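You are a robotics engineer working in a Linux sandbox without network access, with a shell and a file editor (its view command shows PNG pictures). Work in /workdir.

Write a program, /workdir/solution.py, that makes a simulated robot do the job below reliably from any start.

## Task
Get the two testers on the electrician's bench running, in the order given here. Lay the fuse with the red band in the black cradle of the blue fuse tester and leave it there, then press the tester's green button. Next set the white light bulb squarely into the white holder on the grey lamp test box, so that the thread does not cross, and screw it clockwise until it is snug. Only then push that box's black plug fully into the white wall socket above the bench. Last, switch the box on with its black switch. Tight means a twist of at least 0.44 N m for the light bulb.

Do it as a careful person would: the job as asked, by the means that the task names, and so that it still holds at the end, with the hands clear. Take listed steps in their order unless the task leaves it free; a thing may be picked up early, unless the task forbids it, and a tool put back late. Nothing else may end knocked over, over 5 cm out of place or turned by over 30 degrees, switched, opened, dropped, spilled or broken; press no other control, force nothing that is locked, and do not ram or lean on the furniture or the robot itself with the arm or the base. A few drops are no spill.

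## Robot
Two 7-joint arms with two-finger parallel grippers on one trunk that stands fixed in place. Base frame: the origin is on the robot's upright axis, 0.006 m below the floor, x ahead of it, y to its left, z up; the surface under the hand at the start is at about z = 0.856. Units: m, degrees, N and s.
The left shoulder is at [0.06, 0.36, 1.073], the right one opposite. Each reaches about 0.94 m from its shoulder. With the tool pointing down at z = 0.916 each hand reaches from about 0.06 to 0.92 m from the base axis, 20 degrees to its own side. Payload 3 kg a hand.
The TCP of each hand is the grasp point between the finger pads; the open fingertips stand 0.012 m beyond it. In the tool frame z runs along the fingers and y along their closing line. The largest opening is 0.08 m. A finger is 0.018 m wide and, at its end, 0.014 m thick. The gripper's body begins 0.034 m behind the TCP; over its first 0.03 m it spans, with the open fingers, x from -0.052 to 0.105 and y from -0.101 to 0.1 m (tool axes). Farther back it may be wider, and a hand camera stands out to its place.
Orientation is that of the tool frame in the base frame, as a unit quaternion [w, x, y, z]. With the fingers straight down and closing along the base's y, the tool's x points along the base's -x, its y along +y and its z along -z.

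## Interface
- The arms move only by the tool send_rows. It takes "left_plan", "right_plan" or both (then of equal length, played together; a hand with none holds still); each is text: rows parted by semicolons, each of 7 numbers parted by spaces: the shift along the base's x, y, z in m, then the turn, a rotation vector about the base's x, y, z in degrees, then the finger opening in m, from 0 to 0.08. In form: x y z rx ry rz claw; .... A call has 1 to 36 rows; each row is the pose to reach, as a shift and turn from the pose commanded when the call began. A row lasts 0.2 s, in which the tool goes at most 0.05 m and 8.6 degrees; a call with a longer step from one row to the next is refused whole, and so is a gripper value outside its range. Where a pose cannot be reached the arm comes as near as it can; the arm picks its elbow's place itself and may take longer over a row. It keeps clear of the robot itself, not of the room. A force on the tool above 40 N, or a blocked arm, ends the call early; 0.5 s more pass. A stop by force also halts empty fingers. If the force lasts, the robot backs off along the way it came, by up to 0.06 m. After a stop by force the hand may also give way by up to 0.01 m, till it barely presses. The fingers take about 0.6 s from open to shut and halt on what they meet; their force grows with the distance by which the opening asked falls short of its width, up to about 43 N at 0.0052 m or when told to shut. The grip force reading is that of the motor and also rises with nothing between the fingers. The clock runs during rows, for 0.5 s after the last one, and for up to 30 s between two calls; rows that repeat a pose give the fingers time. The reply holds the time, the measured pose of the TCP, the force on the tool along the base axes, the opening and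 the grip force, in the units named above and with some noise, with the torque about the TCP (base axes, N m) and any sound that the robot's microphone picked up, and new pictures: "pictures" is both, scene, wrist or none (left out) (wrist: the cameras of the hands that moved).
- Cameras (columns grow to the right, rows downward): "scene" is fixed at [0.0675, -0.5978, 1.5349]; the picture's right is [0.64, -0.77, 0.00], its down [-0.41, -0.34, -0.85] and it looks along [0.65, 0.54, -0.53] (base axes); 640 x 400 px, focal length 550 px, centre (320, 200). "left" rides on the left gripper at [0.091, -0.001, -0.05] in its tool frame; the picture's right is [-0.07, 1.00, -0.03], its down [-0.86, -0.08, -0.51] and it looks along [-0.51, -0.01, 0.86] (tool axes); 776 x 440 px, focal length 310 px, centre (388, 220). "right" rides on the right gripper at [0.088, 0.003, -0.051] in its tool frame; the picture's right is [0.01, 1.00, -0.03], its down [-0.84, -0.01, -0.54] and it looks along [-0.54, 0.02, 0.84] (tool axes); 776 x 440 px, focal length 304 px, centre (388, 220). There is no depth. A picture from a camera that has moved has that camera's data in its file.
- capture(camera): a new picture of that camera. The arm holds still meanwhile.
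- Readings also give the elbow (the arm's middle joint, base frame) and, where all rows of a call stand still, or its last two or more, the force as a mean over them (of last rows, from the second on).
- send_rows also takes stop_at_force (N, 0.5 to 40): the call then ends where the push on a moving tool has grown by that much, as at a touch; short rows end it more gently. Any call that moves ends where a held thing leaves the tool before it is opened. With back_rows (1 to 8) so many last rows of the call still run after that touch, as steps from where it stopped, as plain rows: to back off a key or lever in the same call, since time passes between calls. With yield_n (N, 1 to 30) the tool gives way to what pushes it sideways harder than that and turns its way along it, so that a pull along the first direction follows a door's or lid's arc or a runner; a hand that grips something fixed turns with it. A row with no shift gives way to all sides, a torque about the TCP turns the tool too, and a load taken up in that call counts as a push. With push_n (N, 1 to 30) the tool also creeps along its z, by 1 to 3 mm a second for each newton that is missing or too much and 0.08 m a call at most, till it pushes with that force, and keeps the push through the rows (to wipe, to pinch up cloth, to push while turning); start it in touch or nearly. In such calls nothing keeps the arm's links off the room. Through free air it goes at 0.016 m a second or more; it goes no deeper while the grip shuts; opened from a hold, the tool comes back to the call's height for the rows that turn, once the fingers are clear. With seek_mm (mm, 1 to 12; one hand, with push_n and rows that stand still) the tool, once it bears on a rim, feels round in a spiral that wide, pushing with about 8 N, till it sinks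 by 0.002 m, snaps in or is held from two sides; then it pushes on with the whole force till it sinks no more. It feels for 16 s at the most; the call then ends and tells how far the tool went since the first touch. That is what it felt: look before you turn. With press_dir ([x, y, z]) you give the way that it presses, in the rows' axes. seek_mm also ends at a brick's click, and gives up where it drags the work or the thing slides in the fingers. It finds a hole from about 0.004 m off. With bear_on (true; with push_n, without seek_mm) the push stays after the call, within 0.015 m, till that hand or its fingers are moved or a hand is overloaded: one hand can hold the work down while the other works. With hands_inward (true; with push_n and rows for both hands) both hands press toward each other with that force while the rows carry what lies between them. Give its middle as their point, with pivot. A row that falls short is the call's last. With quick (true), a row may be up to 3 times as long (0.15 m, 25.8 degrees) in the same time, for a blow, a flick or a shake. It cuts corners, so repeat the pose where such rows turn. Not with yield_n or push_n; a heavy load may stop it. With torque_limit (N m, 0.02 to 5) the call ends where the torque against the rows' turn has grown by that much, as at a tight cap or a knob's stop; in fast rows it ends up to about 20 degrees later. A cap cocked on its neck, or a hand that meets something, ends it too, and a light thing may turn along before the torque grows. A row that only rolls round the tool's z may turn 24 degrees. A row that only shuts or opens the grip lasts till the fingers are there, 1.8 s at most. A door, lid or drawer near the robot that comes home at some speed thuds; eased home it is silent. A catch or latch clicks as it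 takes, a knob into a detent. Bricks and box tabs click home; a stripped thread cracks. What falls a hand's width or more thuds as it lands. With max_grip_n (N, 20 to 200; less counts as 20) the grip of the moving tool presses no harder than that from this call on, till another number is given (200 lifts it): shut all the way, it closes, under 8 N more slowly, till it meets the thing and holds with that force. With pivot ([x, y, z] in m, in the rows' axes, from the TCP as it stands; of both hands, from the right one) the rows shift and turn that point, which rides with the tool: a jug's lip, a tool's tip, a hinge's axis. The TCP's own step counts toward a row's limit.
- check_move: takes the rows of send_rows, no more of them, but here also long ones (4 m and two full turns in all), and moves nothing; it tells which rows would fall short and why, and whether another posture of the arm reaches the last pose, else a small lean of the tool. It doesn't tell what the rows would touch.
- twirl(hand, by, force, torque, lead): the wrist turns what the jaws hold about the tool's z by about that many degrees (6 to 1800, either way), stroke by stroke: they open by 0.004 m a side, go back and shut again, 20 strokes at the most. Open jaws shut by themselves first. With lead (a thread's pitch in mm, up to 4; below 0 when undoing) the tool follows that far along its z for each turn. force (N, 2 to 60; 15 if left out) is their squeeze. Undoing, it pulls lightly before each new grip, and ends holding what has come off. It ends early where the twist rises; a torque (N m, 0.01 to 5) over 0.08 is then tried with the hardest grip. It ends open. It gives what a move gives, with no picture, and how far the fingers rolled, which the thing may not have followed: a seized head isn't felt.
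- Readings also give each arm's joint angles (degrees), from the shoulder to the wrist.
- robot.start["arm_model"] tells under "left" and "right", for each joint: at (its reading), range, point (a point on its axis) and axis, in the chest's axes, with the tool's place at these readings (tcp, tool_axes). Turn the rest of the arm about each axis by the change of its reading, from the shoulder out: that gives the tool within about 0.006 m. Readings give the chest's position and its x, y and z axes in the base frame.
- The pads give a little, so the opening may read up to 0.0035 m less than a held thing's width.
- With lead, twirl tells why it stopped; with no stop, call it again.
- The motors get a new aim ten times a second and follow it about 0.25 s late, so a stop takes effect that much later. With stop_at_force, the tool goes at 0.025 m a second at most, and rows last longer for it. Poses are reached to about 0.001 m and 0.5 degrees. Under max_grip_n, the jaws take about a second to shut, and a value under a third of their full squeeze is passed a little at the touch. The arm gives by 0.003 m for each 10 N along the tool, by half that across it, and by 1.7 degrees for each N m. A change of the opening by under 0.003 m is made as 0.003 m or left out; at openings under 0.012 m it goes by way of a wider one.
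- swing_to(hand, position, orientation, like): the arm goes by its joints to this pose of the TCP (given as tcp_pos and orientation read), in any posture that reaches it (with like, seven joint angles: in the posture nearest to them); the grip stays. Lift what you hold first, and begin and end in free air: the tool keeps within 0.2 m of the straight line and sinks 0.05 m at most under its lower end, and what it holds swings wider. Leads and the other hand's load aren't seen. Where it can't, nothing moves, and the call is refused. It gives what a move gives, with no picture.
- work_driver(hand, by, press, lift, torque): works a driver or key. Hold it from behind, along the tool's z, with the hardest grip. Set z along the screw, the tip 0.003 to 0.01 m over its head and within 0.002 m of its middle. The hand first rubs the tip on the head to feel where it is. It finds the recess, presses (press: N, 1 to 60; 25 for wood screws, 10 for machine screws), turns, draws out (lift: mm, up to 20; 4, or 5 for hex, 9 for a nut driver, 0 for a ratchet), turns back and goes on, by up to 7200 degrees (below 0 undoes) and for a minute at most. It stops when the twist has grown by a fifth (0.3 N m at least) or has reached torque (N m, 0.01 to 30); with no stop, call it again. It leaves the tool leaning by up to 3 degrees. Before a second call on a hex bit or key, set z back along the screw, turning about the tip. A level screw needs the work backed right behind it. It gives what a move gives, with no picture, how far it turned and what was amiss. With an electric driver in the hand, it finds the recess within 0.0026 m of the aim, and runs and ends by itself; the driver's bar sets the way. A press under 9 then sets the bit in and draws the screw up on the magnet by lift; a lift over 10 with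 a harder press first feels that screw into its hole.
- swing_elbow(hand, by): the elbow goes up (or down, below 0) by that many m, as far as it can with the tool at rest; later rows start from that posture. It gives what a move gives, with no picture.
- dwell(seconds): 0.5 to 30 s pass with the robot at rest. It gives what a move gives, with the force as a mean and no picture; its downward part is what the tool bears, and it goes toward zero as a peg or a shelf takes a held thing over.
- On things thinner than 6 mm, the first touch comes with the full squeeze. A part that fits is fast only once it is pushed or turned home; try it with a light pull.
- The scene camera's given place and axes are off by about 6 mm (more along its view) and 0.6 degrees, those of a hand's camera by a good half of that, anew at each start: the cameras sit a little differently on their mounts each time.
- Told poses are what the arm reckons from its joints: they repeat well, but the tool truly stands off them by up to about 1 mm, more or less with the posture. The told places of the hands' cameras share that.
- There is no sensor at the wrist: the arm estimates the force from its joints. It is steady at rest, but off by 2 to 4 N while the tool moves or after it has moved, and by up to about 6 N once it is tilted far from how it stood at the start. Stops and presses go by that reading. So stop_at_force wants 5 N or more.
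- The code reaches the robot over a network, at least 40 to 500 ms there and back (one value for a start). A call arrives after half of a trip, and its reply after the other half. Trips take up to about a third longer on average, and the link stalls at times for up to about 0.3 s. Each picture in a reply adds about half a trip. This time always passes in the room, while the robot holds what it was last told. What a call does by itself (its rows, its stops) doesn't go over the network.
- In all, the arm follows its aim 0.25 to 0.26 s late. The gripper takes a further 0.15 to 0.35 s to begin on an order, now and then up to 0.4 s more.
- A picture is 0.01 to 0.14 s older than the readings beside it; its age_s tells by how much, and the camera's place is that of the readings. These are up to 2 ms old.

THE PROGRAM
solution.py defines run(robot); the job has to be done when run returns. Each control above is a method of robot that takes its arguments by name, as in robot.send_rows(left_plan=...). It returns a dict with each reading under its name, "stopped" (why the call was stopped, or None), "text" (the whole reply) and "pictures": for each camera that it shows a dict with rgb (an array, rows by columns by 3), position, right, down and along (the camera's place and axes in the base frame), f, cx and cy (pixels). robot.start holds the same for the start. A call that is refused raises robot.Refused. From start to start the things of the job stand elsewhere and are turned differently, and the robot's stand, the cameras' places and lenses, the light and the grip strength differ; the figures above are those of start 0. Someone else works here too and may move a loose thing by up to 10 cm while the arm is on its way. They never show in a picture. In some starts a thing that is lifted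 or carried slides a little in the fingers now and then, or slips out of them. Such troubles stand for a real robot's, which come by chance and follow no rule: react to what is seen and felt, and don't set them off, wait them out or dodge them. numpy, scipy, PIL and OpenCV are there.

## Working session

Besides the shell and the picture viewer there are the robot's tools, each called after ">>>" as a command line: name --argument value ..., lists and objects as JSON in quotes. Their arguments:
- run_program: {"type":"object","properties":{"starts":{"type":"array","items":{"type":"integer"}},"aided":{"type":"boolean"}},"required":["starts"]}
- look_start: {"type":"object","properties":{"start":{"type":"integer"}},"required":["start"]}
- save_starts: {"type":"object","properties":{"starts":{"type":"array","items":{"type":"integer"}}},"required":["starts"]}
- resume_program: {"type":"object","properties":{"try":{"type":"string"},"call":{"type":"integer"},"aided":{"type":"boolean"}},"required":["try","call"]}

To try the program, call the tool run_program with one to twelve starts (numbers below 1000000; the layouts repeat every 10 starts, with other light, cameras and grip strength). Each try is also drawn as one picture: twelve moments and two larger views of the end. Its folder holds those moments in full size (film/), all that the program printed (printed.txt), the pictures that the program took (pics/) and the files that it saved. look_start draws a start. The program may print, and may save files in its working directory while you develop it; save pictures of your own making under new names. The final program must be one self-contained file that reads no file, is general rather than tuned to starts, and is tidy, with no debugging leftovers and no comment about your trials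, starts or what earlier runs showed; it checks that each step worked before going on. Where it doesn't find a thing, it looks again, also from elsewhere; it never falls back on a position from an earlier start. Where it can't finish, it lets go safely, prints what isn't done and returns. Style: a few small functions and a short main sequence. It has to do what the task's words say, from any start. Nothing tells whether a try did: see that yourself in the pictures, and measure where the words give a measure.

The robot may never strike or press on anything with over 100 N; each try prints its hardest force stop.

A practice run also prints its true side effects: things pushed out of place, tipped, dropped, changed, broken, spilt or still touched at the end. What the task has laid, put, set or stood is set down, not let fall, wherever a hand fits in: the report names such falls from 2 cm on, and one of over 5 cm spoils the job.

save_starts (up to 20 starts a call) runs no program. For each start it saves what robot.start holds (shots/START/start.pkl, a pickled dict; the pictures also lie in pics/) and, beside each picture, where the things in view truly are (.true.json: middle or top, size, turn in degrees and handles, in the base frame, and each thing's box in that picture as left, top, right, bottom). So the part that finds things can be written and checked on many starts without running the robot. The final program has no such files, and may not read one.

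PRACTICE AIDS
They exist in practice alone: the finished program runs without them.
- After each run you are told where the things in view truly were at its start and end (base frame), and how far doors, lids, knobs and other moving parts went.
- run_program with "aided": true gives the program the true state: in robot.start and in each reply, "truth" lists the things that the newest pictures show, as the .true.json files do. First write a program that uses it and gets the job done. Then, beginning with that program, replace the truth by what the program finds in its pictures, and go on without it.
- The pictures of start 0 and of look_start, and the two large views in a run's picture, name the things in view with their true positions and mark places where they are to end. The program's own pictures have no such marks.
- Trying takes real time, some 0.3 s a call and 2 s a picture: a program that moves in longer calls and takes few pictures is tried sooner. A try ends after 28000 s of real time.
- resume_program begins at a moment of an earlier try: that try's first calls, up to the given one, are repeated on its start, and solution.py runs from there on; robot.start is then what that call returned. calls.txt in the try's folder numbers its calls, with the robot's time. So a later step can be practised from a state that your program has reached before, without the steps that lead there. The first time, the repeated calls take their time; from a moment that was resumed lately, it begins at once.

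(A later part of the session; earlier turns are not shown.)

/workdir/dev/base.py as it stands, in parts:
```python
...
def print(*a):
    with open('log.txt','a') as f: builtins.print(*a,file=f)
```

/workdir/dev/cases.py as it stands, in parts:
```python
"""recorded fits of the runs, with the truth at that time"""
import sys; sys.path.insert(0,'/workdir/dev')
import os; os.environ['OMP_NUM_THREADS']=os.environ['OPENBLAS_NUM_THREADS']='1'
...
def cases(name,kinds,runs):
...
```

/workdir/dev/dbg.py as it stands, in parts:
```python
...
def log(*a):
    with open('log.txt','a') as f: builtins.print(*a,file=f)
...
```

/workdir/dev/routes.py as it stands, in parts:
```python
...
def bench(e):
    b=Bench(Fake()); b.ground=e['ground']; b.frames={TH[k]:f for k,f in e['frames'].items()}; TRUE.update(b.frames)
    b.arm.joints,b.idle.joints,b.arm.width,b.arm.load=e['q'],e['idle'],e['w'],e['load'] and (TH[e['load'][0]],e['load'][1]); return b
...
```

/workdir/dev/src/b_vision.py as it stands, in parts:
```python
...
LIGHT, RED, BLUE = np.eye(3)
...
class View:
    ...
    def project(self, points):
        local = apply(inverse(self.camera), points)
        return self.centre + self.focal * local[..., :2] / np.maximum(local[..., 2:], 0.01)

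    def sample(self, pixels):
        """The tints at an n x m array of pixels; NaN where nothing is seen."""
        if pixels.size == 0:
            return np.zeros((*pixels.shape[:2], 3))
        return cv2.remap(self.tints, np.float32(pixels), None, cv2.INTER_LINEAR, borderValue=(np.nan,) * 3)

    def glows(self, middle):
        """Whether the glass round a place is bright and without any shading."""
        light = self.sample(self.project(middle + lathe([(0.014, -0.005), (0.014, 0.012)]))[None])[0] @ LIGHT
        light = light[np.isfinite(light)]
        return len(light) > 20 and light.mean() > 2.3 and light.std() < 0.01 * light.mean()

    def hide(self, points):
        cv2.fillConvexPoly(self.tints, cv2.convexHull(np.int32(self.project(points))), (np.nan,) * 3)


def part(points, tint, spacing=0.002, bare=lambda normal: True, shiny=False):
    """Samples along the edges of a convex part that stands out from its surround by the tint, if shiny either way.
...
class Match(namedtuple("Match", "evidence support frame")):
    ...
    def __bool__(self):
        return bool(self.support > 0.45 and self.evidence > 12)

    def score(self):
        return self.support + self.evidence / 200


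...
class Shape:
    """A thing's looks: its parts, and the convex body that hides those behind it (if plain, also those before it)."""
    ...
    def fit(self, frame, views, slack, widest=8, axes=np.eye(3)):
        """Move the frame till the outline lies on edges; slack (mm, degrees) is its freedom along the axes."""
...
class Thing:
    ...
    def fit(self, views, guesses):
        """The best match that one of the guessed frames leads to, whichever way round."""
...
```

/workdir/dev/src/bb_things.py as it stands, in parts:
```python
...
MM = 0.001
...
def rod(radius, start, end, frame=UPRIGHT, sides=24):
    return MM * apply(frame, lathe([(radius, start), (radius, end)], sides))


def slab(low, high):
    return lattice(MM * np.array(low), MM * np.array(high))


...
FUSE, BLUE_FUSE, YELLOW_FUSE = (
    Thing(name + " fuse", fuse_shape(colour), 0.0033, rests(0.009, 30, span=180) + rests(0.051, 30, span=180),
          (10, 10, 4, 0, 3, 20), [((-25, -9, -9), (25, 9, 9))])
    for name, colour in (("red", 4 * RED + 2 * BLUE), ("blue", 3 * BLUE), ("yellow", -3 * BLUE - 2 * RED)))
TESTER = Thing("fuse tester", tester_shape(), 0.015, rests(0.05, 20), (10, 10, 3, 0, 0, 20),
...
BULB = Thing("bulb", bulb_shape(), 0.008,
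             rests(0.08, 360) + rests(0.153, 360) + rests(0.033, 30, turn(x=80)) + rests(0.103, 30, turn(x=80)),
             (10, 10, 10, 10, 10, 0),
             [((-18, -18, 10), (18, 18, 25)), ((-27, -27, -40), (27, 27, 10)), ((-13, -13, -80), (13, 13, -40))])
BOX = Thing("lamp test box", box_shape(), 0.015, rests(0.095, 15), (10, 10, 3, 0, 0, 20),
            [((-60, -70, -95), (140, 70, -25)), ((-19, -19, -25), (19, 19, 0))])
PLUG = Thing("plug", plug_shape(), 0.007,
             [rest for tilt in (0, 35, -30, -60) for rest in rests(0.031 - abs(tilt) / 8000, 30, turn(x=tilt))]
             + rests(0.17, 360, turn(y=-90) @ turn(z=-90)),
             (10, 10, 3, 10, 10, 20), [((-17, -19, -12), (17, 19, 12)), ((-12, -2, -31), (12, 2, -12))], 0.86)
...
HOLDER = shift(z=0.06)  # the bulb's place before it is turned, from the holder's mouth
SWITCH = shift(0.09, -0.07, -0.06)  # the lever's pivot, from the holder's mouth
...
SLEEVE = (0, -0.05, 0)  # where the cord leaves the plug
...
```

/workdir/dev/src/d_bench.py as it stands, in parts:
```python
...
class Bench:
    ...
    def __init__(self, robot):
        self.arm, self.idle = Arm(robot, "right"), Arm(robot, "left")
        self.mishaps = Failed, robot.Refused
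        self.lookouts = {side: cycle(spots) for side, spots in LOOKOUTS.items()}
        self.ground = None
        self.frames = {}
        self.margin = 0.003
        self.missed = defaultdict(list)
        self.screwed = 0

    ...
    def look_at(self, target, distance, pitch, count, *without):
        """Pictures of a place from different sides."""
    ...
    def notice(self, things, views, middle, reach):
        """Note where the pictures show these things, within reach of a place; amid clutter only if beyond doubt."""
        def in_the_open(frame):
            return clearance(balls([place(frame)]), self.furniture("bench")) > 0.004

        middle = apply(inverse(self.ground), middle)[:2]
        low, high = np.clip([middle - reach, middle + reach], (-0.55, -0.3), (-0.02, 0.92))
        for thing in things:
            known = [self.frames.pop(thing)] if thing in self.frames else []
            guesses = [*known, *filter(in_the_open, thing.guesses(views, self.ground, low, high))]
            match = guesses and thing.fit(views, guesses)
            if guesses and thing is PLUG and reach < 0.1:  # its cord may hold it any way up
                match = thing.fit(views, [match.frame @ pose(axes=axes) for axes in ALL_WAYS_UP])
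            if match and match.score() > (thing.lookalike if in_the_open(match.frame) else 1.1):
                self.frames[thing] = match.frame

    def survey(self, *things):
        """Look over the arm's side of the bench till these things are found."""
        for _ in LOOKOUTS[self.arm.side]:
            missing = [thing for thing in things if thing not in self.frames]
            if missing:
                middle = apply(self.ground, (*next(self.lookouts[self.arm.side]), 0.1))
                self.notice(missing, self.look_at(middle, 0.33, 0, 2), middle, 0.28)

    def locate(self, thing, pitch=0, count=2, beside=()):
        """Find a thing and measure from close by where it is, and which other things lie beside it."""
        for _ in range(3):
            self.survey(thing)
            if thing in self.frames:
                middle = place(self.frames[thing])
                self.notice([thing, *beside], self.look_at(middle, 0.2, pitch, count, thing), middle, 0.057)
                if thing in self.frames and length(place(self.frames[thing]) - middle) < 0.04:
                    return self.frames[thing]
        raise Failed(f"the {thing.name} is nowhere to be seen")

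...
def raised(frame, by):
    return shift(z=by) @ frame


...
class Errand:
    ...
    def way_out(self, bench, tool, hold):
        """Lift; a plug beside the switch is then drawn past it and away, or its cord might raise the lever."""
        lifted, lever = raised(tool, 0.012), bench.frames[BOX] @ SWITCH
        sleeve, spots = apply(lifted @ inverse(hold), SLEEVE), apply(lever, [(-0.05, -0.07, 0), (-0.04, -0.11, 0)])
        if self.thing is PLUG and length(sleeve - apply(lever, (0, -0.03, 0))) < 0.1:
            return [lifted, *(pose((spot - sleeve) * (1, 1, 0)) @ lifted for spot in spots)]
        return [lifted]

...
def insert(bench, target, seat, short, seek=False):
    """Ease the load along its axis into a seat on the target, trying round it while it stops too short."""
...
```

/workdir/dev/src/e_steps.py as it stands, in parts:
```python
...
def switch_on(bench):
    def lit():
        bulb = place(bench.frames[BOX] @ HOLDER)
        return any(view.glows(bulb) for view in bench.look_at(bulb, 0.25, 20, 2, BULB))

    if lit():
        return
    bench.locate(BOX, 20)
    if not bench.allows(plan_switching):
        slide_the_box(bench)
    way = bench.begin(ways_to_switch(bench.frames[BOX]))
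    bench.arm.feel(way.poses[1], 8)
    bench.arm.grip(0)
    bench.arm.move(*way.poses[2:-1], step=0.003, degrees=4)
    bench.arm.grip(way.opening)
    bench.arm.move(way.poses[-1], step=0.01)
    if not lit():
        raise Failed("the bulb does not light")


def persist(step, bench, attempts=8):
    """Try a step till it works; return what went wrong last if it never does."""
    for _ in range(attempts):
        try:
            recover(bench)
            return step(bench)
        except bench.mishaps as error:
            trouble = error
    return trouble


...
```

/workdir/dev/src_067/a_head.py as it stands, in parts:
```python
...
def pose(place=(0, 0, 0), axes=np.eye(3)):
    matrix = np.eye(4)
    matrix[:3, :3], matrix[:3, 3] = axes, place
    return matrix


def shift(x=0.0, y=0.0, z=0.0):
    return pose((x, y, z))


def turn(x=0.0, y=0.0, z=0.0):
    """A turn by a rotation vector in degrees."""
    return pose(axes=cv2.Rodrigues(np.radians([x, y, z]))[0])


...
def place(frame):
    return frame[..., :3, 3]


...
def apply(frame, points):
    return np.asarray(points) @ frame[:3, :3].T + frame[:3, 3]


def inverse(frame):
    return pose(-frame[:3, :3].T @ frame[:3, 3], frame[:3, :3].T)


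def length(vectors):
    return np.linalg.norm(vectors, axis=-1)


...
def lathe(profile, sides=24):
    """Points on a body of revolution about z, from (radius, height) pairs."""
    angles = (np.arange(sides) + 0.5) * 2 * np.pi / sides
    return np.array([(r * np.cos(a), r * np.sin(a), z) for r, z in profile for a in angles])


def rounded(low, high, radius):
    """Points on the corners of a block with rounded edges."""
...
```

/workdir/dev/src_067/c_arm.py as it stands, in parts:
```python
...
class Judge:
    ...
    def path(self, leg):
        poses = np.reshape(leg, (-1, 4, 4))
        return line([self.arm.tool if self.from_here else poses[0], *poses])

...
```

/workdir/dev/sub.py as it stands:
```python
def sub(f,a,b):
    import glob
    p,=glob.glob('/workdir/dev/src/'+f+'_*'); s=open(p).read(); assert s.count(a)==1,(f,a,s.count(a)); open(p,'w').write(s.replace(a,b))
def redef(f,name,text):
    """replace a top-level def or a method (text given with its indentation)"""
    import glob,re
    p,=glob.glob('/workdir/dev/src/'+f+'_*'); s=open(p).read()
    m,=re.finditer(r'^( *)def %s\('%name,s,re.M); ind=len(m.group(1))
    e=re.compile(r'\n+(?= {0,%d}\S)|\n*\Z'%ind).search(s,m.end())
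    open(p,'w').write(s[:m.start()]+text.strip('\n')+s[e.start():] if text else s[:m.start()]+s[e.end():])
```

View /tmp/m.png

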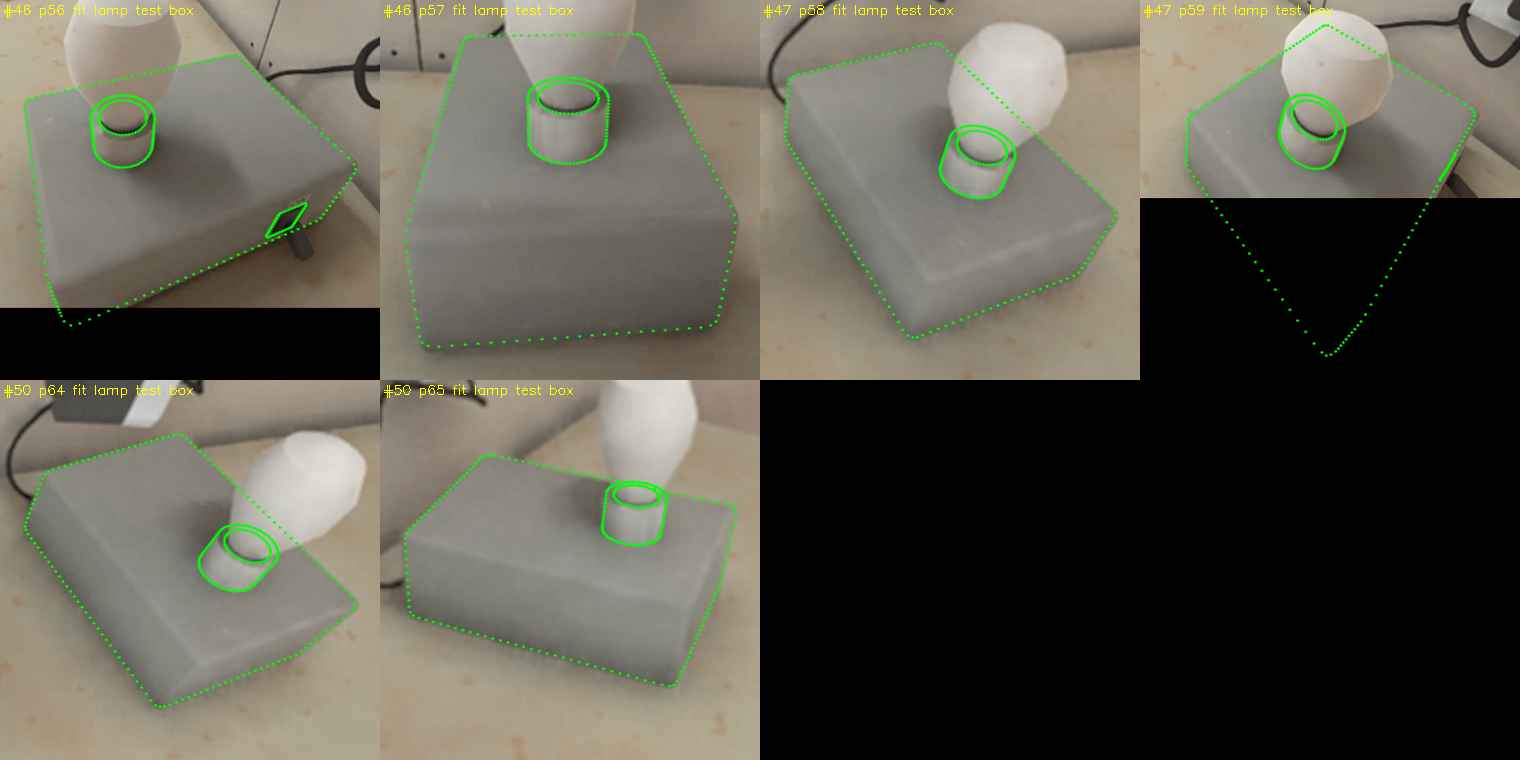

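```bash
cd /workdir && cat > /tmp/sup.py <<'E'
import glob,re,numpy as np,collections
D=collections.defaultdict(list)
for f in sorted(glob.glob('/workdir/runs/0[56]*/log.txt')):
    step=''
    for l in open(f):
        if l.startswith('## '): step=l.split()[1]
        m=re.match(r'#(\d+) \[\d+\] fit (.*) sup (\S+) ev (\S+) err \[([^]]*)\]',l)
        if m:
            e=np.linalg.norm([float(x) for x in m[5].split()]); s=float(m[3]); ev=float(m[4])
            D[m[2]+(' +bulb' if m[2]=='lamp test box' and step=='switch_on' else ''),e<25].append((s,ev,s+ev/200,f.split('/')[3]+'#'+m[1]))
for k in sorted(D):
    X=np.array([x[:3] for x in D[k]])
    if k[1]: print(k[0],len(X),'sup',np.percentile(X[:,0],[0,2,10,50]).round(2),'score',np.percentile(X[:,2],[0,2,10,50]).round(2))
    else: print('  WRONG',k[0],len(X),[(s,round(sc,2),n) for s,e,sc,n in sorted(D[k],key=lambda x:-x[2])[:5]])
E
python3 /tmp/sup.py | cut -c1-260; sed -n 1,200p dev/dbg2.py | cut -c1-180 | head -70
```

```text
  WRONG blue fuse 52 [(0.42, 0.54, '061_start108#10'), (0.42, 0.54, '066_start128#10'), (0.42, 0.54, '069_start138#18'), (0.42, 0.54, '064_start115#18'), (0.42, 0.54, '064_start118#10')]
blue fuse 52 sup [0.51 0.52 0.58 0.68] score [0.75 0.76 0.82 1.05]
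  WRONG bulb 11 [(0.41, 0.48, '061_start109#58'), (0.41, 0.48, '061_start109#75'), (0.41, 0.48, '061_start109#30'), (0.41, 0.48, '061_start109#35'), (0.41, 0.48, '061_start109#47')]
bulb 112 sup [0.49 0.58 0.64 0.72] score [0.72 0.99 1.16 1.41]
fuse tester 148 sup [0.33 0.33 0.35 0.57] score [0.28 0.3  0.36 1.21]
lamp test box 109 sup [0.59 0.65 0.7  0.79] score [1.61 1.69 1.84 2.1 ]
lamp test box +bulb 54 sup [0.42 0.43 0.49 0.58] score [0.63 0.66 0.81 1.17]
  WRONG plug 5 [(0.45, 0.57, '056_start17#14'), (0.46, 0.53, '066_start116#62'), (0.44, 0.51, '066_start116#51'), (0.4, 0.49, '056_start17#13'), (0.37, 0.39, '056_start17#12')]
plug 272 sup [0.43 0.44 0.58 0.7 ] score [0.61 0.65 1.03 1.45]
  WRONG red fuse 25 [(0.55, 0.86, '069_start132#16'), (0.55, 0.86, '069_start132#8'), (0.52, 0.78, '069_start132#7'), (0.42, 0.54, '060_start105#8'), (0.47, 0.53, '060_start105#7')]
red fuse 146 sup [0.44 0.5  0.59 0.69] score [0.6  0.73 0.89 1.22]
wall socket 92 sup [0.53 0.54 0.6  0.73] score [1.   1.04 1.21 1.57]
  WRONG yellow fuse 39 [(0.46, 0.63, '060_start106#19'), (0.45, 0.61, '060_start106#10'), (0.41, 0.48, '069_start130#10'), (0.4, 0.45, '066_start116#18'), (0.4, 0.43, '064_start113#10')]
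yellow fuse 65 sup [0.49 0.5  0.52 0.65] score [0.59 0.65 0.74 0.96]

# ---- more debug hooks: errors against the truth
def _true(name):
    T=TRUTH
    try:
        if name.endswith(' fuse'): t=T[name]; return np.array(t['centre']),t
        if name=='fuse tester': t=T['fuse cradle']; return apply(pose(t['top'])@turn(z=t['yaw']+90),(.085,-.046,.008)),t
        if name=='bulb': t=T['light bulb']; return np.array(t['centre']),t
        if name=='lamp test box': t=T['lamp test box']; return apply(pose(t['centre'])@turn(z=t['yaw']),(-.04,0,.0475)),t
        if name=='plug': t=T['lamp test box plug']; return np.array(t['centre']),t
        if name=='wall socket': t=T['lamp test box socket']; return apply(pose(t['centre'])@turn(z=t['yaw']+90),(-.011,0,0)),t
    except KeyError: pass
    return None,None
def _err(thing,F):
    p,t=_true(thing.name); c=apply(F,{'bulb':(0,0,-.0265),'plug':(0,0,-.0095)}.get(thing.name,(0,0,0)))
    s='yaw %.0f tilt %.1f'%(heading(F[:,0]),angle(F[:3,2],(0,0,1)))
    return f'{c.round(3)} {s}' if p is None else f'err {((c-p)*1000).round(1)} {s} (true {t["yaw"]:.0f} {t.get("tilt")})'
FITS=[]; _last=[None]
def _wrap(owner,name,after=None,before=None):
    f=owner[name] if isinstance(owner,dict) else getattr(owner,name)
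    def g(*a,**k):
        if before: before(*a,**k)
        r=f(*a,**k)
        if after: after(r,*a,**k)
        return r
    g.__name__=f.__name__; g.__doc__=f.__doc__
    if isinstance(owner,dict): owner[name]=g
    else: setattr(owner,name,g)
_G=globals()
def _m(): m=_last[0]; return 'sup %.2f ev %.0f'%(m.support,m.evidence)
def _note(kind,thing,F,n=1):
    FITS.append((kind,thing.name,F,[(len(LOG)-n+i,_cams[len(LOG)-n+i]) for i in range(n)])); log(f'#{len(FITS)-1} [{SPY.n}]',kind,thing.name,_m(),_err(thing,F))
_cams={}
def _tool(T): return 'head %.0f lean %.0f xz %.1f'%(heading(T[:,2]) if T[2,2]>-.999 else heading(-T[:,0]),angle(T[:3,2],(0,0,-1)),T[2,0])
_wrap(Arm,'picture',lambda v,a:_cams.__setitem__(len(LOG)-1,v.camera))
_wrap(Shape,'fit',lambda r,*a,**k:_last.__setitem__(0,r))
_wrap(_G,'best_of',lambda r,*a:_last.__setitem__(0,r))
_wrap(Arm,'calibrate',lambda r,a:log('# calib',a.side,_m(),(place(a.mount_error)*1000).round(1)))
_wrap(Thing,'fit',lambda r,t,v,g:_note('fit',t,r.frame,len(v)))
_confirm=Bench.confirm
def _c(b,t,v,*a):
    try: return _confirm(b,t,v,*a)
    finally: _note('confirm',t,_last[0].frame)
Bench.confirm=_c
_grip=[None]
def _held(r,arm,*a,**k):
    t,grip=arm.load[0],_grip[0]; _last[0]=r[0]
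    _note('held',t,_last[0].frame); mv,sp=difference(inverse(grip),inverse(arm.tool)@_last[0].frame); log('#    slide',(mv*1000).round(1),sp.round(1),'w',arm.width)
_wrap(_G,'check_load',_held,lambda arm,*a,**k:_grip.__setitem__(0,arm.load[1]))
_wrap(_G,'twist',lambda r,*a:log('# twisted %.0f'%r))
def _glow(r,v,m):
    l=v.sample(v.project(m+lathe([(0.014,-0.005),(0.014,0.012)]))[None])[0]@LIGHT; l=l[np.isfinite(l)]; log('# glows',r,len(l),'%.2f %.3f'%(l.mean(),l.std()/l.mean()))
_wrap(View,'glows',_glow)
def _chosen(r,arm,options,blocks,*a,**k):
    o=r[0]
    if len(o.poses)>1 and 'patience' not in k: log('# chose','cost %.1f'%o.cost,_tool(o.poses[1]),'->',_tool([*o.poses,*o.later][-1]),'gap',*('%.0f'%(1000*hand_clearance(line([P[0]
_wrap(Arm,'choose',_chosen)
for _n in ('find_the_bench','lay_the_fuse','press_the_button','fit_the_bulb','make_room_at_the_box','set_down','plug_in','switch_on'):
    if _n in _G: _wrap(_G,_n,before=lambda *a,_n=_n,**k:(log('##',_n,'call',SPY.n,'cpu %.0f'%time.process_time()),setattr(SPY,'tag',_n)))
STEPS=[_G[s.__name__] for s in STEPS]
_route=Arm.route
def _r(arm,goal,lack):
    n=[0,1]
    def l(s,rigour): n[:]=n[0]+1,rigour; return lack(s,rigour)
    S=_route(arm,goal,l)
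    if n[1]<.7: log('# route',n[0],'rigour %.2f'%n[1],len(S))
    return S
Arm.route=_r
_quiet=[0]
_wrap(Bench,'allows',lambda r,*a:(_quiet.__setitem__(0,0),log('. allows',r)),lambda *a:_quiet.__setitem__(0,1))
```

```bash
cd /workdir && grep -E 'fit fuse tester sup 0\.[0-4]' runs/0[56]*/log.txt | awk -F'[/ ]' '{print $2, $9}' | sort | uniq -c | head -20; sed -n 1,80p dev/dbg.py | cut -c1-200 | grep -n -i -B2 -A6 'FAILED'; timeout 550 python3 dev/t_fit.py src 064 066 069 2>&1 | tail -20 | cut -c1-200
```

```text
      1 060_start100 0.39
      1 064_start112 0.48
      4 064_start116 0.33
     10 064_start116 0.34
      7 064_start116 0.35
      2 064_start116 0.36
      1 064_start116 0.38
      1 064_start116 0.45
      2 064_start116 0.46
      4 064_start116 0.47
      1 064_start116 0.48
plug far 29 sup [0.64 0.67 0.78] ev [ 53.  82. 187.] score [0.91 1.15 1.68] err [ 4.2  9.6 15.6] tilt [  2.2   5.5 117.2]
plug near 88 sup [0.43 0.55 0.67] ev [ 37.  85. 139.] score [0.62 0.97 1.36] err [ 1.2  2.8 19. ] tilt [  0.7   1.8 131.9]
   wrong [(0.45, 0.52), (0.44, 0.5)]
bulb far 6 sup [0.71 0.71 0.72] ev [146. 152. 193.] score [1.55 1.56 1.68] err [4.5 5.3 5.6] tilt [0.6 1.2 1.5]
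bulb near 31 sup [0.49 0.59 0.67] ev [ 45.  77. 107.] score [0.72 0.97 1.2 ] err [1.6 2.4 2.6] tilt [0.4 0.9 1.5]
   wrong []
red fuse far 25 sup [0.44 0.53 0.62] ev [31. 44. 79.] score [0.6  0.81 1.01] err [2.2 5.1 7.9] tilt [2.7 4.7 7.9]
red fuse near 56 sup [0.55 0.62 0.72] ev [ 59.  84. 108.] score [0.84 1.04 1.26] err [1.1 2.1 2.9] tilt [ 1.3  2.5 88.8]
   wrong [(0.52, 0.78), (0.55, 0.86), (0.55, 0.86)]
lamp test box far 29 sup [0.43 0.51 0.75] ev [ 49.  93. 338.] score [0.67 1.   2.43] err [0.  0.1 0.1] tilt [0. 0. 0.]
lamp test box near 63 sup [0.42 0.49 0.72] ev [ 42.  61. 174.] score [0.63 0.8  1.61] err [0.  0.  0.4] tilt [0. 0. 0.]
fuse tester far 49 sup [0.45 0.47 0.66] ev [ 74.  79. 183.] score [0.82 0.87 1.58] err [0.  0.6 7.8] tilt [0. 0. 0.]
fuse tester near 53 sup [0.33 0.33 0.52] ev [-10.  -5.  90.] score [0.28 0.31 0.98] err [0.  0.  6.8] tilt [0. 0. 0.]
wall socket far 26 sup [0.68 0.69 0.78] ev [ 91. 117. 186.] score [1.13 1.27 1.69] err [0.  0.  0.1] tilt [0. 0. 0.]
wall socket near 26 sup [0.53 0.54 0.66] ev [ 93. 101. 160.] score [0.99 1.05 1.46] err [0. 0. 0.] tilt [0. 0. 0.]
```

```bash
cd /workdir && grep -E 'calib|fit fuse tester' runs/064_start116/log.txt | head -5 | cut -c1-150;  grep -E 'calib|fit fuse tester' runs/066_start116/log.txt | head -5| cut -c1-150; grep -n 'FAILED' dev/dbg*.py | cut -c1-250; cat dev/src/c_arm.py
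```

```text
# calib left sup 0.41 ev 8 [10.2 -9.2 -8.8]
# calib right sup 0.71 ev 34 [-4.6  4.5  3.8]
#5 [37] fit fuse tester sup 0.46 ev 77 err [ 4.2  7.6 -0.7] yaw -5 tilt 0.0 (true -95 None)
#6 [43] fit fuse tester sup 0.34 ev -2 err [3.4 6.1 0.2] yaw -5 tilt 0.0 (true -95 None)
#7 [49] fit fuse tester sup 0.65 ev 106 err [-10.2  -4.9   7.9] yaw -4 tilt 0.0 (true -95 None)
# calib left sup 0.66 ev 30 [  4.4 -11.6  -3.8]
# calib right sup 0.71 ev 34 [-4.2  4.   2.4]
#5 [26] fit fuse tester sup 0.79 ev 297 err [0.5 0.9 0.2] yaw -4 tilt 0.0 (true -95 None)
#6 [32] fit fuse tester sup 0.62 ev 145 err [ 1.1  0.1 -1. ] yaw -4 tilt 0.0 (true -95 None)
#12 [57] fit fuse tester sup 0.61 ev 137 err [ 1.3  0.1 -1.3] yaw -4 tilt 0.0 (true -95 None)
dev/dbg2.py:71:_wrap(Failed,'__init__',before=lambda s,*a:_quiet[0] or log('#! FAILED',*a))
# ---------------------------------------------------------------- clearance

def balls(points, radius=0.0):
    return np.insert(np.asarray(points, float), 3, radius, axis=-1)


BOTTOM = np.array([0, 0, 1, -1])  # gives a sphere's lowest height
CAMERA = np.array([0.09, 0, -0.05])
HAND = np.vstack([
    balls(lattice((-0.01, -0.092, -0.1), (0.01, 0.092, -0.044), 0.024), 0.009),
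    balls(lattice((-0.052, -0.016, -0.085), (-0.032, 0.016, -0.035))),
    balls([(0.093, 0, -0.068), (0.06, 0, -0.085)], 0.021),
    balls([(-0.04, -0.04, -0.127), (-0.055, -0.055, -0.127)], 0.028),
    balls([(0, 0, z) for z in np.linspace(-0.265, -0.125, 6)], 0.048)])


def swept(spheres, path):
    """Spheres that ride on the tool, for each pose of a path."""
    path = np.asarray(path)
    return balls(spheres[:, :3] @ path[:, :3, :3].swapaxes(1, 2) + place(path)[:, None], spheres[:, 3])


def hand(opening):
    return np.vstack([HAND, *map(balls, fingers(opening, FINGER_ROOT))])


def gaps(spheres, blocks):
    """The gap from each sphere (x, y, z, radius) to the nearest of the blocks (frame, low, high)."""
    frames, low, high = map(np.float32, zip(*blocks))
    local = frames[:, :3, :3].swapaxes(1, 2) @ (np.float32(spheres.reshape(-1, 4).T[:3]).copy() - frames[:, :3, 3:])
    out = np.maximum(low[..., None] - local, local - high[..., None])
    nearest = np.min(np.linalg.norm(np.maximum(out, 0), axis=1) + np.minimum(out.max(1), 0), 0)
    return nearest.reshape(spheres.shape[:-1]) - spheres[..., 3]


def clearance(spheres, blocks):
    return gaps(spheres, blocks).min()


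def hand_clearance(path, opening, blocks):
    """The gap that the hand keeps along a path; the fingertips may come closer."""
    tips = balls(np.vstack(fingers(opening, FINGER_TIP - (0, 0, 0.004))))
    return min(clearance(swept(hand(opening), path), blocks), 4 * clearance(swept(tips, path), blocks))


# ---------------------------------------------------------------- arms

# Poses to go through in straight lines. Hold is the tool's pose on a thing, which a swing takes to the later poses.
Option = namedtuple("Option", "cost poses opening hold later", defaults=[0.08, None, ()])
WIDEST_ANGLES = np.radians([(-118, -95, -135, 0, -180, -22, -210), (118, 95, 135, 163, 180, 150, 210)])
LONG_WAY = 8  # the cost of turning a load by more than half a turn
LEVERS = np.array([0.6, 0.6, 0.5, 0.5, 0.25, 0.3, 0.12])  # about how far the hand is from each joint's axis
EASY_POSTURE = np.radians([0, 20, 0, 100, 0, 55, 0])
SEED_SPREAD = np.radians([50, 20, 80, 20, 160, 40, 170])
SEED_POSTURES = EASY_POSTURE + SEED_SPREAD * np.random.default_rng(0).uniform(-1, 1, (60, 7))


class Chain:
    """An arm's kinematics, for many postures at once: each is a row of joint angles in radians."""

    def __init__(self, model, chest):
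        self.zero = np.radians(model["at"])
        self.low, self.high = np.clip(np.radians(model["range"]).T, *WIDEST_ANGLES)
        self.tool = chest @ pose(model["tcp"], np.transpose(model["tool_axes"]))
        self.hinges = [chest @ pose(point, Rotation.align_vectors(axis, (0, 0, 1))[0].as_matrix())
                       for point, axis in zip(model["point"], model["axis"])]
        self.links = [inverse(one) @ other for one, other in zip(self.hinges, self.hinges[1:] + [self.tool])]

    def forward(self, postures):
        """The frames of the seven joints, each with its axis along z, and of the tool."""
        frames = [np.tile(self.hinges[0], (len(postures), 1, 1))]
        for link, change in zip(self.links, np.transpose(postures - self.zero)):
            spin = np.tile(np.eye(4), (len(postures), 1, 1))
            spin[:, :2, :2] = np.transpose([[np.cos(change), np.sin(change)], [-np.sin(change), np.cos(change)]])
            frames.append(frames[-1] @ spin @ link)
        return np.array(frames)

    def solve(self, goal, postures, rounds=25):
        """Postures near the given ones that reach the goal, and which of them do."""
        for _ in range(rounds):
            frames = self.forward(postures)
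            axes, tools = frames[:7, :, :3, 2], frames[7]
            reached = np.abs(goal - tools).max((1, 2)) < 5e-4
            if reached.all():
                break
            error = np.c_[place(goal - tools), np.cross(tools[:, :3, :3], goal[:3, :3], axis=-2).sum(2) / 2]
            motions = np.dstack([np.cross(axes, place(tools - frames[:7])), axes]).swapaxes(0, 1)
            unstopped = self.step(postures, motions, error) != postures
            postures = self.step(postures, motions * unstopped[..., None], error)
        return postures, reached

    def step(self, postures, motions, error):
        """One damped step against the tool's error, within the joints' limits."""
        change = motions @ np.linalg.solve(motions.swapaxes(1, 2) @ motions + 1e-4 * np.eye(6), error[..., None])
        change = change[..., 0] / np.maximum(1, np.abs(change).max(1) / 0.4)
        return self.limited(postures + change)

    def limited(self, postures, slack=0.06):
        return np.clip(postures, self.low + slack, self.high - slack)

    def follow(self, path, firsts):
        """The series of postures that follow a path on from each of the first ones, as far as they can."""
        series = np.array(firsts)[:, None]
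        for goal in path:
            if len(series):
                postures, reached = self.solve(goal, 0.7 * series[:, -1] + 0.3 * self.limited(series[:, -1], 0.45), 8)
                smooth = np.abs(postures - series[:, -1]).max(1) < 0.5
                series = np.hstack([series, postures[:, None]])[reached & smooth]
        return series

    def winding(self, *posture):
        """The tool's turn as a quaternion; those of two postures point apart if it turns the long way between them."""
        axes = np.array(self.hinges)[:, :3, 2]
        return reduce(mul, Rotation.from_rotvec(axes * (posture - self.zero)[:, None])).as_quat()

    def limbs(self, postures):
        """Spheres round the elbow, the forearm and the wrist."""
        elbow, wrist = self.forward(postures)[[3, 5]]
        return np.hstack([balls(np.linspace(place(elbow), place(wrist), 6, axis=1), 0.075),
                          swept(balls([(0, 0, -0.07), (0, 0, 0.07)], 0.055), wrist)])

    def strain(self, postures):
        """A cost that grows near joint limits, near full stretch and with joint travel."""
        slack = np.minimum(postures - self.low, self.high - postures).min(0)
        slack[3] = min(slack[3], postures[:, 3].min() - 0.6)
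        awkward = np.abs(postures - EASY_POSTURE)[:, [0, 2, 4]].mean()
        travel = np.abs(np.diff(postures, axis=0)).sum()
        return 3 * np.maximum(0.3 - slack, 0).sum() + 0.5 * awkward + 0.03 * travel


class Judge:
    """Puts costs on an arm's options. They must keep the margin from the blocks, and should keep the wanted gap."""

    def __init__(self, arm, blocks, from_here=False, margin=0.003, wanted=0.02):
        self.arm, self.blocks, self.from_here, self.margin, self.wanted = arm, blocks, from_here, margin, wanted
        self.tightness, self.tracks, self.winding = map(cache, (self.tightness, self.tracks, arm.chain.winding))

    def crowding(self, gap):
        return 5 * max(0, 1 - gap / self.wanted) ** 3 if gap > self.margin else np.inf

    def path(self, leg):
        poses = np.reshape(leg, (-1, 4, 4))
        return line([self.arm.tool if self.from_here else poses[0], *poses])

    def tightness(self, leg, opening):
        return self.crowding(hand_clearance(self.path(leg), opening, self.blocks))

    def least_cost(self, option):
        return option.cost + sum(self.tightness(leg, option.opening) for leg in legs(option))

    def tracks(self, leg):
        """The costs of following a leg in various postures, with the first and the last of these."""
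        chain, path = self.arm.chain, self.path(leg)
        firsts, reached = chain.solve(path[0], [self.arm.joints] if self.from_here else SEED_POSTURES)
        tracks = [(chain.strain(series) + self.crowding(clearance(chain.limbs(series), self.blocks) / 2), series)
                  for series in chain.follow(path, np.array(firsts)[reached])]
        return [(cost, series[0], series[-1]) for cost, series in tracks if cost < np.inf]

    def travel(self, joints, goal, loaded):
        """The cost of a swing; a load is best turned the short way, or a cord might wind round the hand."""
        long_way = loaded and self.winding(*joints) @ self.winding(*goal) < 0
        return 0.15 * np.abs(goal - joints).sum() + LONG_WAY * bool(long_way)

    def plans(self, option):
        """Ways to carry out an option: the cost, the first posture of each leg, and the last posture of all."""
        plans = [(0, [], self.arm.joints)]
        for leg in legs(option):
            plans = plans and [
                min(((so_far + cost + self.travel(joints, first, firsts or self.arm.load), [*firsts, first], last)
                     for so_far, firsts, joints in plans), key=itemgetter(0)) for cost, first, last in self.tracks(leg)]
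        return plans


def legs(option):
    return [tuple(np.ravel(poses)) for poses in (option.poses, option.later) if len(poses)]


class Arm:
    """One arm with its gripper and its camera."""

    def __init__(self, robot, side):
        self.robot, self.side = robot, side
        chest = pose(robot.start["chest position"], np.transpose(robot.start["chest axes"]))
        self.chain = Chain(robot.start["arm_model"][side], chest)
        self.random = np.random.default_rng(0)
        self.mount_error = np.eye(4)
        self.opening = 0.08
        self.sounds = ""
        self.load = None
        self.way_back = []
        self.read(robot.start, UPRIGHT)

    def read(self, reply, aim):
        """Take over the readings after a move to an aim; tell whether it ran to its end."""
        w, x, y, z = reply[self.side + "_orientation"]
        self.tool = pose(reply[self.side + "_tcp_pos"], Rotation.from_quat([x, y, z, w]).as_matrix())
        self.joints = np.radians(reply[self.side + "_joint angles"])
        self.width = reply[self.side + "_gripper_width"]
        move, spin = difference(self.tool, aim)
        self.aim = self.tool if reply["stopped"] or length(move) > 0.01 or length(spin) > 4 else aim
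        self.sounds += str(reply.get("heard", ""))
        return not reply["stopped"]

    def play(self, path, **limits):
        for first in range(0, len(path), 36):
            goals = path[first:first + 36]
            rows = [np.r_[(*difference(self.aim, goal), self.opening)] for goal in goals]
            plan = "; ".join(" ".join(f"{value:.5f}" for value in row) for row in rows)
            if not self.read(self.robot.send_rows(**{self.side + "_plan": plan}, **limits), goals[-1]):
                return False
        return True

    def move(self, *poses, step=0.03, degrees=7.0):
        """Go through the poses in straight lines."""
        if not self.play(line([self.aim, *poses], step, degrees)):
            raise Failed(f"the {self.side} hand was stopped on its way")

    def feel(self, goal, force, *via):
        """Go slowly toward the goal; tell whether a touch ended the move."""
        return not self.play(line([self.aim, *via, goal], 0.002), stop_at_force=force)

    def push(self, path, direction, force, **seeking):
        """Go along a path while pressing in a direction."""
        self.play(path, push_n=force, press_dir=direction.tolist(), **seeking)
        self.aim = self.tool

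    def grip(self, opening):
        self.opening = opening
        self.play([self.aim] * 4)

    def picture(self):
        picture = self.robot.capture(camera=self.side)["pictures"][self.side]
        told = pose(picture["position"], np.transpose([picture[axis] for axis in ("right", "down", "along")]))
        return View(picture, self.tool @ self.mount_error @ inverse(self.tool) @ told)

    def look(self):
        """A picture with the fingers blanked out."""
        view = self.picture()
        for finger in fingers(self.width - 0.001, 1.1 * np.vstack([FINGER_TIP, FINGER_ROOT])):
            view.hide(apply(self.tool, finger))
        return view

    def calibrate(self):
        """Correct the camera's place by where it sees the open finger pads."""
        fit = partial(PADS.fit, views=[self.picture()], slack=(8, 8, 8, 0.5, 0, 0.5), widest=20)
        match = best_of(fit(self.tool @ pose(offset)) for offset in lattice((-0.012,) * 3, (0.012,) * 3, 0.006))
        if match.support < 0.45:
            raise Failed(f"the {self.side} camera does not see the fingers")
        self.mount_error = inverse(match.frame) @ self.tool @ self.mount_error

    def body(self, postures):
        """Spheres round the arm, the hand and its load in these postures."""
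        spheres = [hand(self.width), *map(balls, fingers(self.width, FINGER_TIP))]
        if self.load:
            spheres.extend(swept(self.load[0].surface(), [inverse(self.load[1])]))
        return np.hstack([swept(np.vstack(spheres), self.chain.forward(postures)[7]), self.chain.limbs(postures)])

    def choose(self, options, blocks, patience=25, dearest=np.inf, **demands):
        """The best option that is in reach and clear of the blocks, and the posture to begin it in."""
        judge, best, best_cost = Judge(self, blocks, **demands), None, dearest
        for least, option in sorted(((judge.least_cost(option), option) for option in options), key=itemgetter(0)):
            if least + 0.4 >= best_cost or best and patience <= 0:
                break
            plans = judge.plans(option)
            patience -= bool(plans)
            for cost, firsts, _ in plans:
                if least + cost < best_cost:
                    best, best_cost = (option, firsts[0]), least + cost
        if best is None:
            raise Blocked(f"the {self.side} hand finds no clear way")
        return best

    def route(self, goal, lack):
        """Stops of a swing to the goal: drafts are bent till one has room, by ever milder standards."""
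        def draft():
            stops = [self.joints, *self.way_back[:self.random.integers(len(self.way_back) + 1) * (rigour < 0.5)]]
            via = self.random.normal((stops[-1] + goal) / 2, 0.8 * np.sqrt(1 - rigour))
            return evenly([*stops, self.chain.limited(via), goal])

        for rigour in np.geomspace(1, 0.06, 24):
            band = min((draft() for _ in range(12 if rigour < 1 else 1)), key=lambda band: lack(band, rigour).max())
            for _ in range(40):
                if lack(band, rigour).max() < 0.003:
                    self.way_back = shortcut(list(band), lambda *ends: lack(evenly(ends), rigour).max() < 0.004)[::-1]
                    return self.way_back[::-1]
                band = evenly([self.joints, *self.chain.limited(bent(band, partial(lack, rigour=rigour))[1:-1]), goal])
        raise Blocked(f"the {self.side} arm finds no clear way")

    def swing(self, postures):
        """Go through the postures; where one is refused, take the same way in a posture of the arm's choice."""
        for joints, tool in zip(postures, self.chain.forward(postures)[7]):
            x, y, z, w = Rotation.from_matrix(tool[:3, :3]).as_quat().tolist()
            try:
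                reply = self.robot.swing_to(hand=self.side, position=place(tool).tolist(), orientation=[w, x, y, z],
                                            like=np.degrees(joints).tolist())
            except self.robot.Refused:
                self.move(*self.chain.forward(joint_line([self.joints, joints], 0.1))[7])
            else:
                if not self.read(reply, tool):
                    raise Failed(f"the {self.side} arm was stopped on its way")


def joint_line(stops, step):
    """Postures at most a step apart through the given ones, the first left out."""
    return [joints for start, end in zip(stops, stops[1:])
            for joints in np.linspace(start, end, int(np.abs(end - start).max() / step) + 2)[1:]]


def evenly(stops):
    """Postures along the given ones, so spaced that the hand goes about as far from each to the next."""
    marks = np.cumsum([0, *length(np.diff(stops, axis=0) * LEVERS)])
    parts = np.linspace(0, marks[-1], int(marks[-1] / 0.015) + 3)
    return np.transpose([np.interp(parts, marks, angles) for angles in np.transpose(stops)])


def bent(band, lack):
    """A band of postures pushed one step out of wherever it lacks room."""
    lacks = lack(band)
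    tight = np.flatnonzero(lacks)
    slopes = ([lack(band[tight] + nudge) for nudge in np.diag(0.004 / LEVERS)] - lacks[tight]).T / 0.004
    steps = np.minimum(lacks[tight] / (length(slopes) ** 2 + 0.01), 0.03 / (length(slopes) + 0.01))
    shares = np.exp(-np.subtract.outer(np.arange(len(band)), tight) ** 2 / 12)
    return band - shares * steps @ slopes / LEVERS / shares.sum(1, keepdims=True).clip(1)


def shortcut(stops, free):
    """The stops without those that can be skipped."""
    last = next((n for n in range(len(stops) - 1, 1, -1) if free(stops[0], stops[n])), 1)
    return stops[:1] + shortcut(stops[last:], free) if stops else []
```

```bash
cd /workdir && cat > dev/t_boxbulb.py <<'E'
import sys; sys.path.insert(0,'/workdir/dev')
from cases import *
R=[]
case = MM * rounded((-60, -70, -95), (140, 70, -25), 6.5)
sw=part(slab((79.4, -71, -75), (100.6, -70, -45)), -10 * LIGHT)
S2=Shape(case, part(case, 30 * BLUE, 0.006), part(rod(20, -25, 0), 10 * LIGHT), sw)
for c in cases('lamp test box',['fit'],sys.argv[1:]):
    b=c.T.get('light bulb')
    if not b or length(np.array(b['centre'])[:2]-place(c.frame)[:2])>.02: continue
    m0=BOX.fit(c.views,[c.frame]); m2=replace(BOX,shape=S2).fit(c.views,[c.frame])
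    for v in c.views: v.hide(apply(m0.frame@HOLDER@shift(z=-.003),BULB.shape.main[:,:3]))
    m1=BOX.fit(c.views,[c.frame]); p=apply(pose(c.t['centre'])@turn(z=c.t['yaw']),(-.04,0,.0475))
    R.append([x for m in(m0,m1,m2) for x in (m.support,1000*length(place(m.frame)-p))])
    if m0.support<.5: print(c.id,np.round(R[-1],2))
print(len(R),np.percentile(R,[0,10,50,90,100],axis=0).round(2))
E
python3 dev/t_boxbulb.py 061 064 066 069 2>&1 | tail -20 | cut -c1-200
```

```text
069_137#47 [0.49 4.31 0.56 4.33 0.49 4.4 ]
069_138#46 [0.43 2.2  0.5  2.49 0.42 2.53]
069_138#47 [0.46 4.44 0.61 4.68 0.49 4.55]
069_138#48 [0.42 2.11 0.49 2.44 0.42 2.52]
069_138#49 [0.43 5.22 0.54 5.1  0.46 5.24]
069_138#51 [0.43 2.46 0.52 2.72 0.44 2.78]
41 [[0.42 0.22 0.49 0.21 0.42 0.2 ]
 [0.46 0.52 0.56 0.63 0.49 0.63]
 [0.58 1.3  0.69 1.31 0.59 1.31]
 [0.64 4.31 0.8  4.33 0.67 4.4 ]
 [0.72 6.37 0.83 5.72 0.74 5.91]]
```

```bash
cd /workdir && python3 - <<'E'
import sys; sys.path.insert(0,'dev')
from sub import *
sub('bb','("red", 4 * RED + 2 * BLUE)','("red", 4 * RED + BLUE)')
sub('b','''    def glows(self, middle):
        """Whether the glass round a place is bright and without any shading."""
        light = self.sample(self.project(middle + lathe([(0.014, -0.005), (0.014, 0.012)]))[None])[0] @ LIGHT
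        light = light[np.isfinite(light)]
''','''    def tint_at(self, points, tint):
        """How strong a tint is at those of the points that are seen."""
        strengths = self.sample(self.project(points)[None])[0] @ tint
        return strengths[np.isfinite(strengths)]

    def glows(self, middle):
        """Whether the glass round a place is bright and without any shading."""
        light = self.tint_at(middle + lathe([(0.014, -0.005), (0.014, 0.012)]), LIGHT)
''')
sub('b','return bool(self.support > 0.45 and self.evidence > 12)','return bool(self.evidence > (12 if self.support > 0.45 else 40))')
sub('d','''        middle = apply(inverse(self.ground), middle)[:2]
''','''        def red_band(frame):
            return any(any(view.tint_at(apply(frame, [(0, 0, 0.009)]), RED) > 0.55) for view in views)

        middle = apply(inverse(self.ground), middle)[:2]
''')
sub('d','''            guesses = [*known, *filter(in_the_open, thing.guesses(views, self.ground, low, high))]
''','''            if thing is BOX and self.screwed:  # the bulb hides much of the holder
                for view, box in product(views, known):
                    view.hide(apply(box @ HOLDER, BULB.shape.main[:, :3]))
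            guesses = [*known, *filter(in_the_open, thing.guesses(views, self.ground, low, high))]
''')
sub('d','''            if match and match.score() > (thing.lookalike if in_the_open(match.frame) else 1.1):
''','''            if (match and match.score() > (thing.lookalike if in_the_open(match.frame) else 1.1)
                    and (thing is not FUSE or red_band(match.frame))):
''')
sub('d','''        for _ in range(3):
            self.survey(thing)
            if thing in self.frames:
                middle = place(self.frames[thing])
                self.notice([thing, *beside], self.look_at(middle, 0.2, pitch, count, thing), middle, 0.057)
''','''        for distance, rise in ((0.2, 0), (0.2, 15), (0.25, 30)):
            self.survey(thing)
            if thing in self.frames:
                middle = place(self.frames[thing])
                self.notice([thing, *beside], self.look_at(middle, distance, pitch + rise, count, thing), middle, 0.057)
''')
sub('d','''        self.mishaps = Failed, robot.Refused
''','')
sub('e','except bench.mishaps as error:','except Exception as error:  # whatever it was, the hand has to let go safely')
sub('e','''    if lit():
        return
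    bench.locate(BOX, 20)''','''    if BOX in bench.frames and lit():
        return
    bench.locate(BOX, 20)''')
sub('d','''        lifted, lever = raised(tool, 0.012), bench.frames[BOX] @ SWITCH
        sleeve, spots = apply(lifted @ inverse(hold), SLEEVE), apply(lever, [(-0.05, -0.07, 0), (-0.04, -0.11, 0)])
        if self.thing is PLUG and length(sleeve - apply(lever, (0, -0.03, 0))) < 0.1:
            return [lifted, *(pose((spot - sleeve) * (1, 1, 0)) @ lifted for spot in spots)]
        return [lifted]''','''        lifted = raised(tool, 0.012)
        if self.thing is PLUG:
            spots = apply(bench.frames[BOX] @ SWITCH, [(0, -0.03, 0), (-0.05, -0.07, 0), (-0.04, -0.11, 0)])
            to_lever, *moves = spots - apply(lifted @ inverse(hold), SLEEVE)
            if length(to_lever) < 0.1:
                return [lifted, *(pose(move * (1, 1, 0)) @ lifted for move in moves)]
        return [lifted]''')
E
cat >> dev/dbg2.py <<'E'
def _loud(f):
    def g(*a,**k):
        try: return f(*a,**k)
        except Failed: raise
        except Exception as e:
            import traceback; log('#! FAILED UNEXPECTED',traceback.format_exc()[-1500:] if len(str(e))<300 else traceback.format_tb(e.__traceback__)); raise
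    g.__name__=f.__name__; return g
STEPS=[_loud(s) for s in STEPS]; recover=_loud(recover)
E
grep -n mishaps dev/*.py | cut -c1-120; dev/mk && timeout 550 python3 - <<'E' 2>&1 | tail -12 | cut -c1-200
import sys; sys.path.insert(0,'/workdir/dev')
from cases import *
R=[]
for c in cases('red fuse',['fit'],['061','064','066','069']):
    m=FUSE.fit(c.views,[c.frame]); e=1000*length(place(m.frame)-c.t['centre'])
    red=max([-9,*np.concatenate([v.tint_at(apply(m.frame,[(0,0,.009)]),RED) for v in c.views])])
    if e>20 or red<.8 or not m: print(c.id,round(m.support,2),round(m.evidence),round(e,1),round(red,2))
    else: R.append((m.support,m.evidence,e,red))
print(len(R),np.percentile(R,[0,5,50,95,100],axis=0).round(2))
E
```

```text
dev/e_steps_shove.py:213:        except bench.mishaps as error:
066_127#7 0.0 0 571.7 -9
066_128#7 0.34 3 196.8 -9
069_132#7 0.38 12 231.3 -0.23
069_132#8 0.42 22 231.4 -0.21
069_132#16 0.44 29 218.2 -0.23
069_137#7 0.0 0 471.1 -9
069_138#7 0.0 0 501.5 -9
100 [[  0.5   44.92   0.19   0.88]
 [  0.57  62.11   0.42   0.93]
 [  0.7  104.85   1.3    1.04]
 [  0.78 126.6    3.7    1.21]
 [  0.8  131.46   5.19   1.25]]
```

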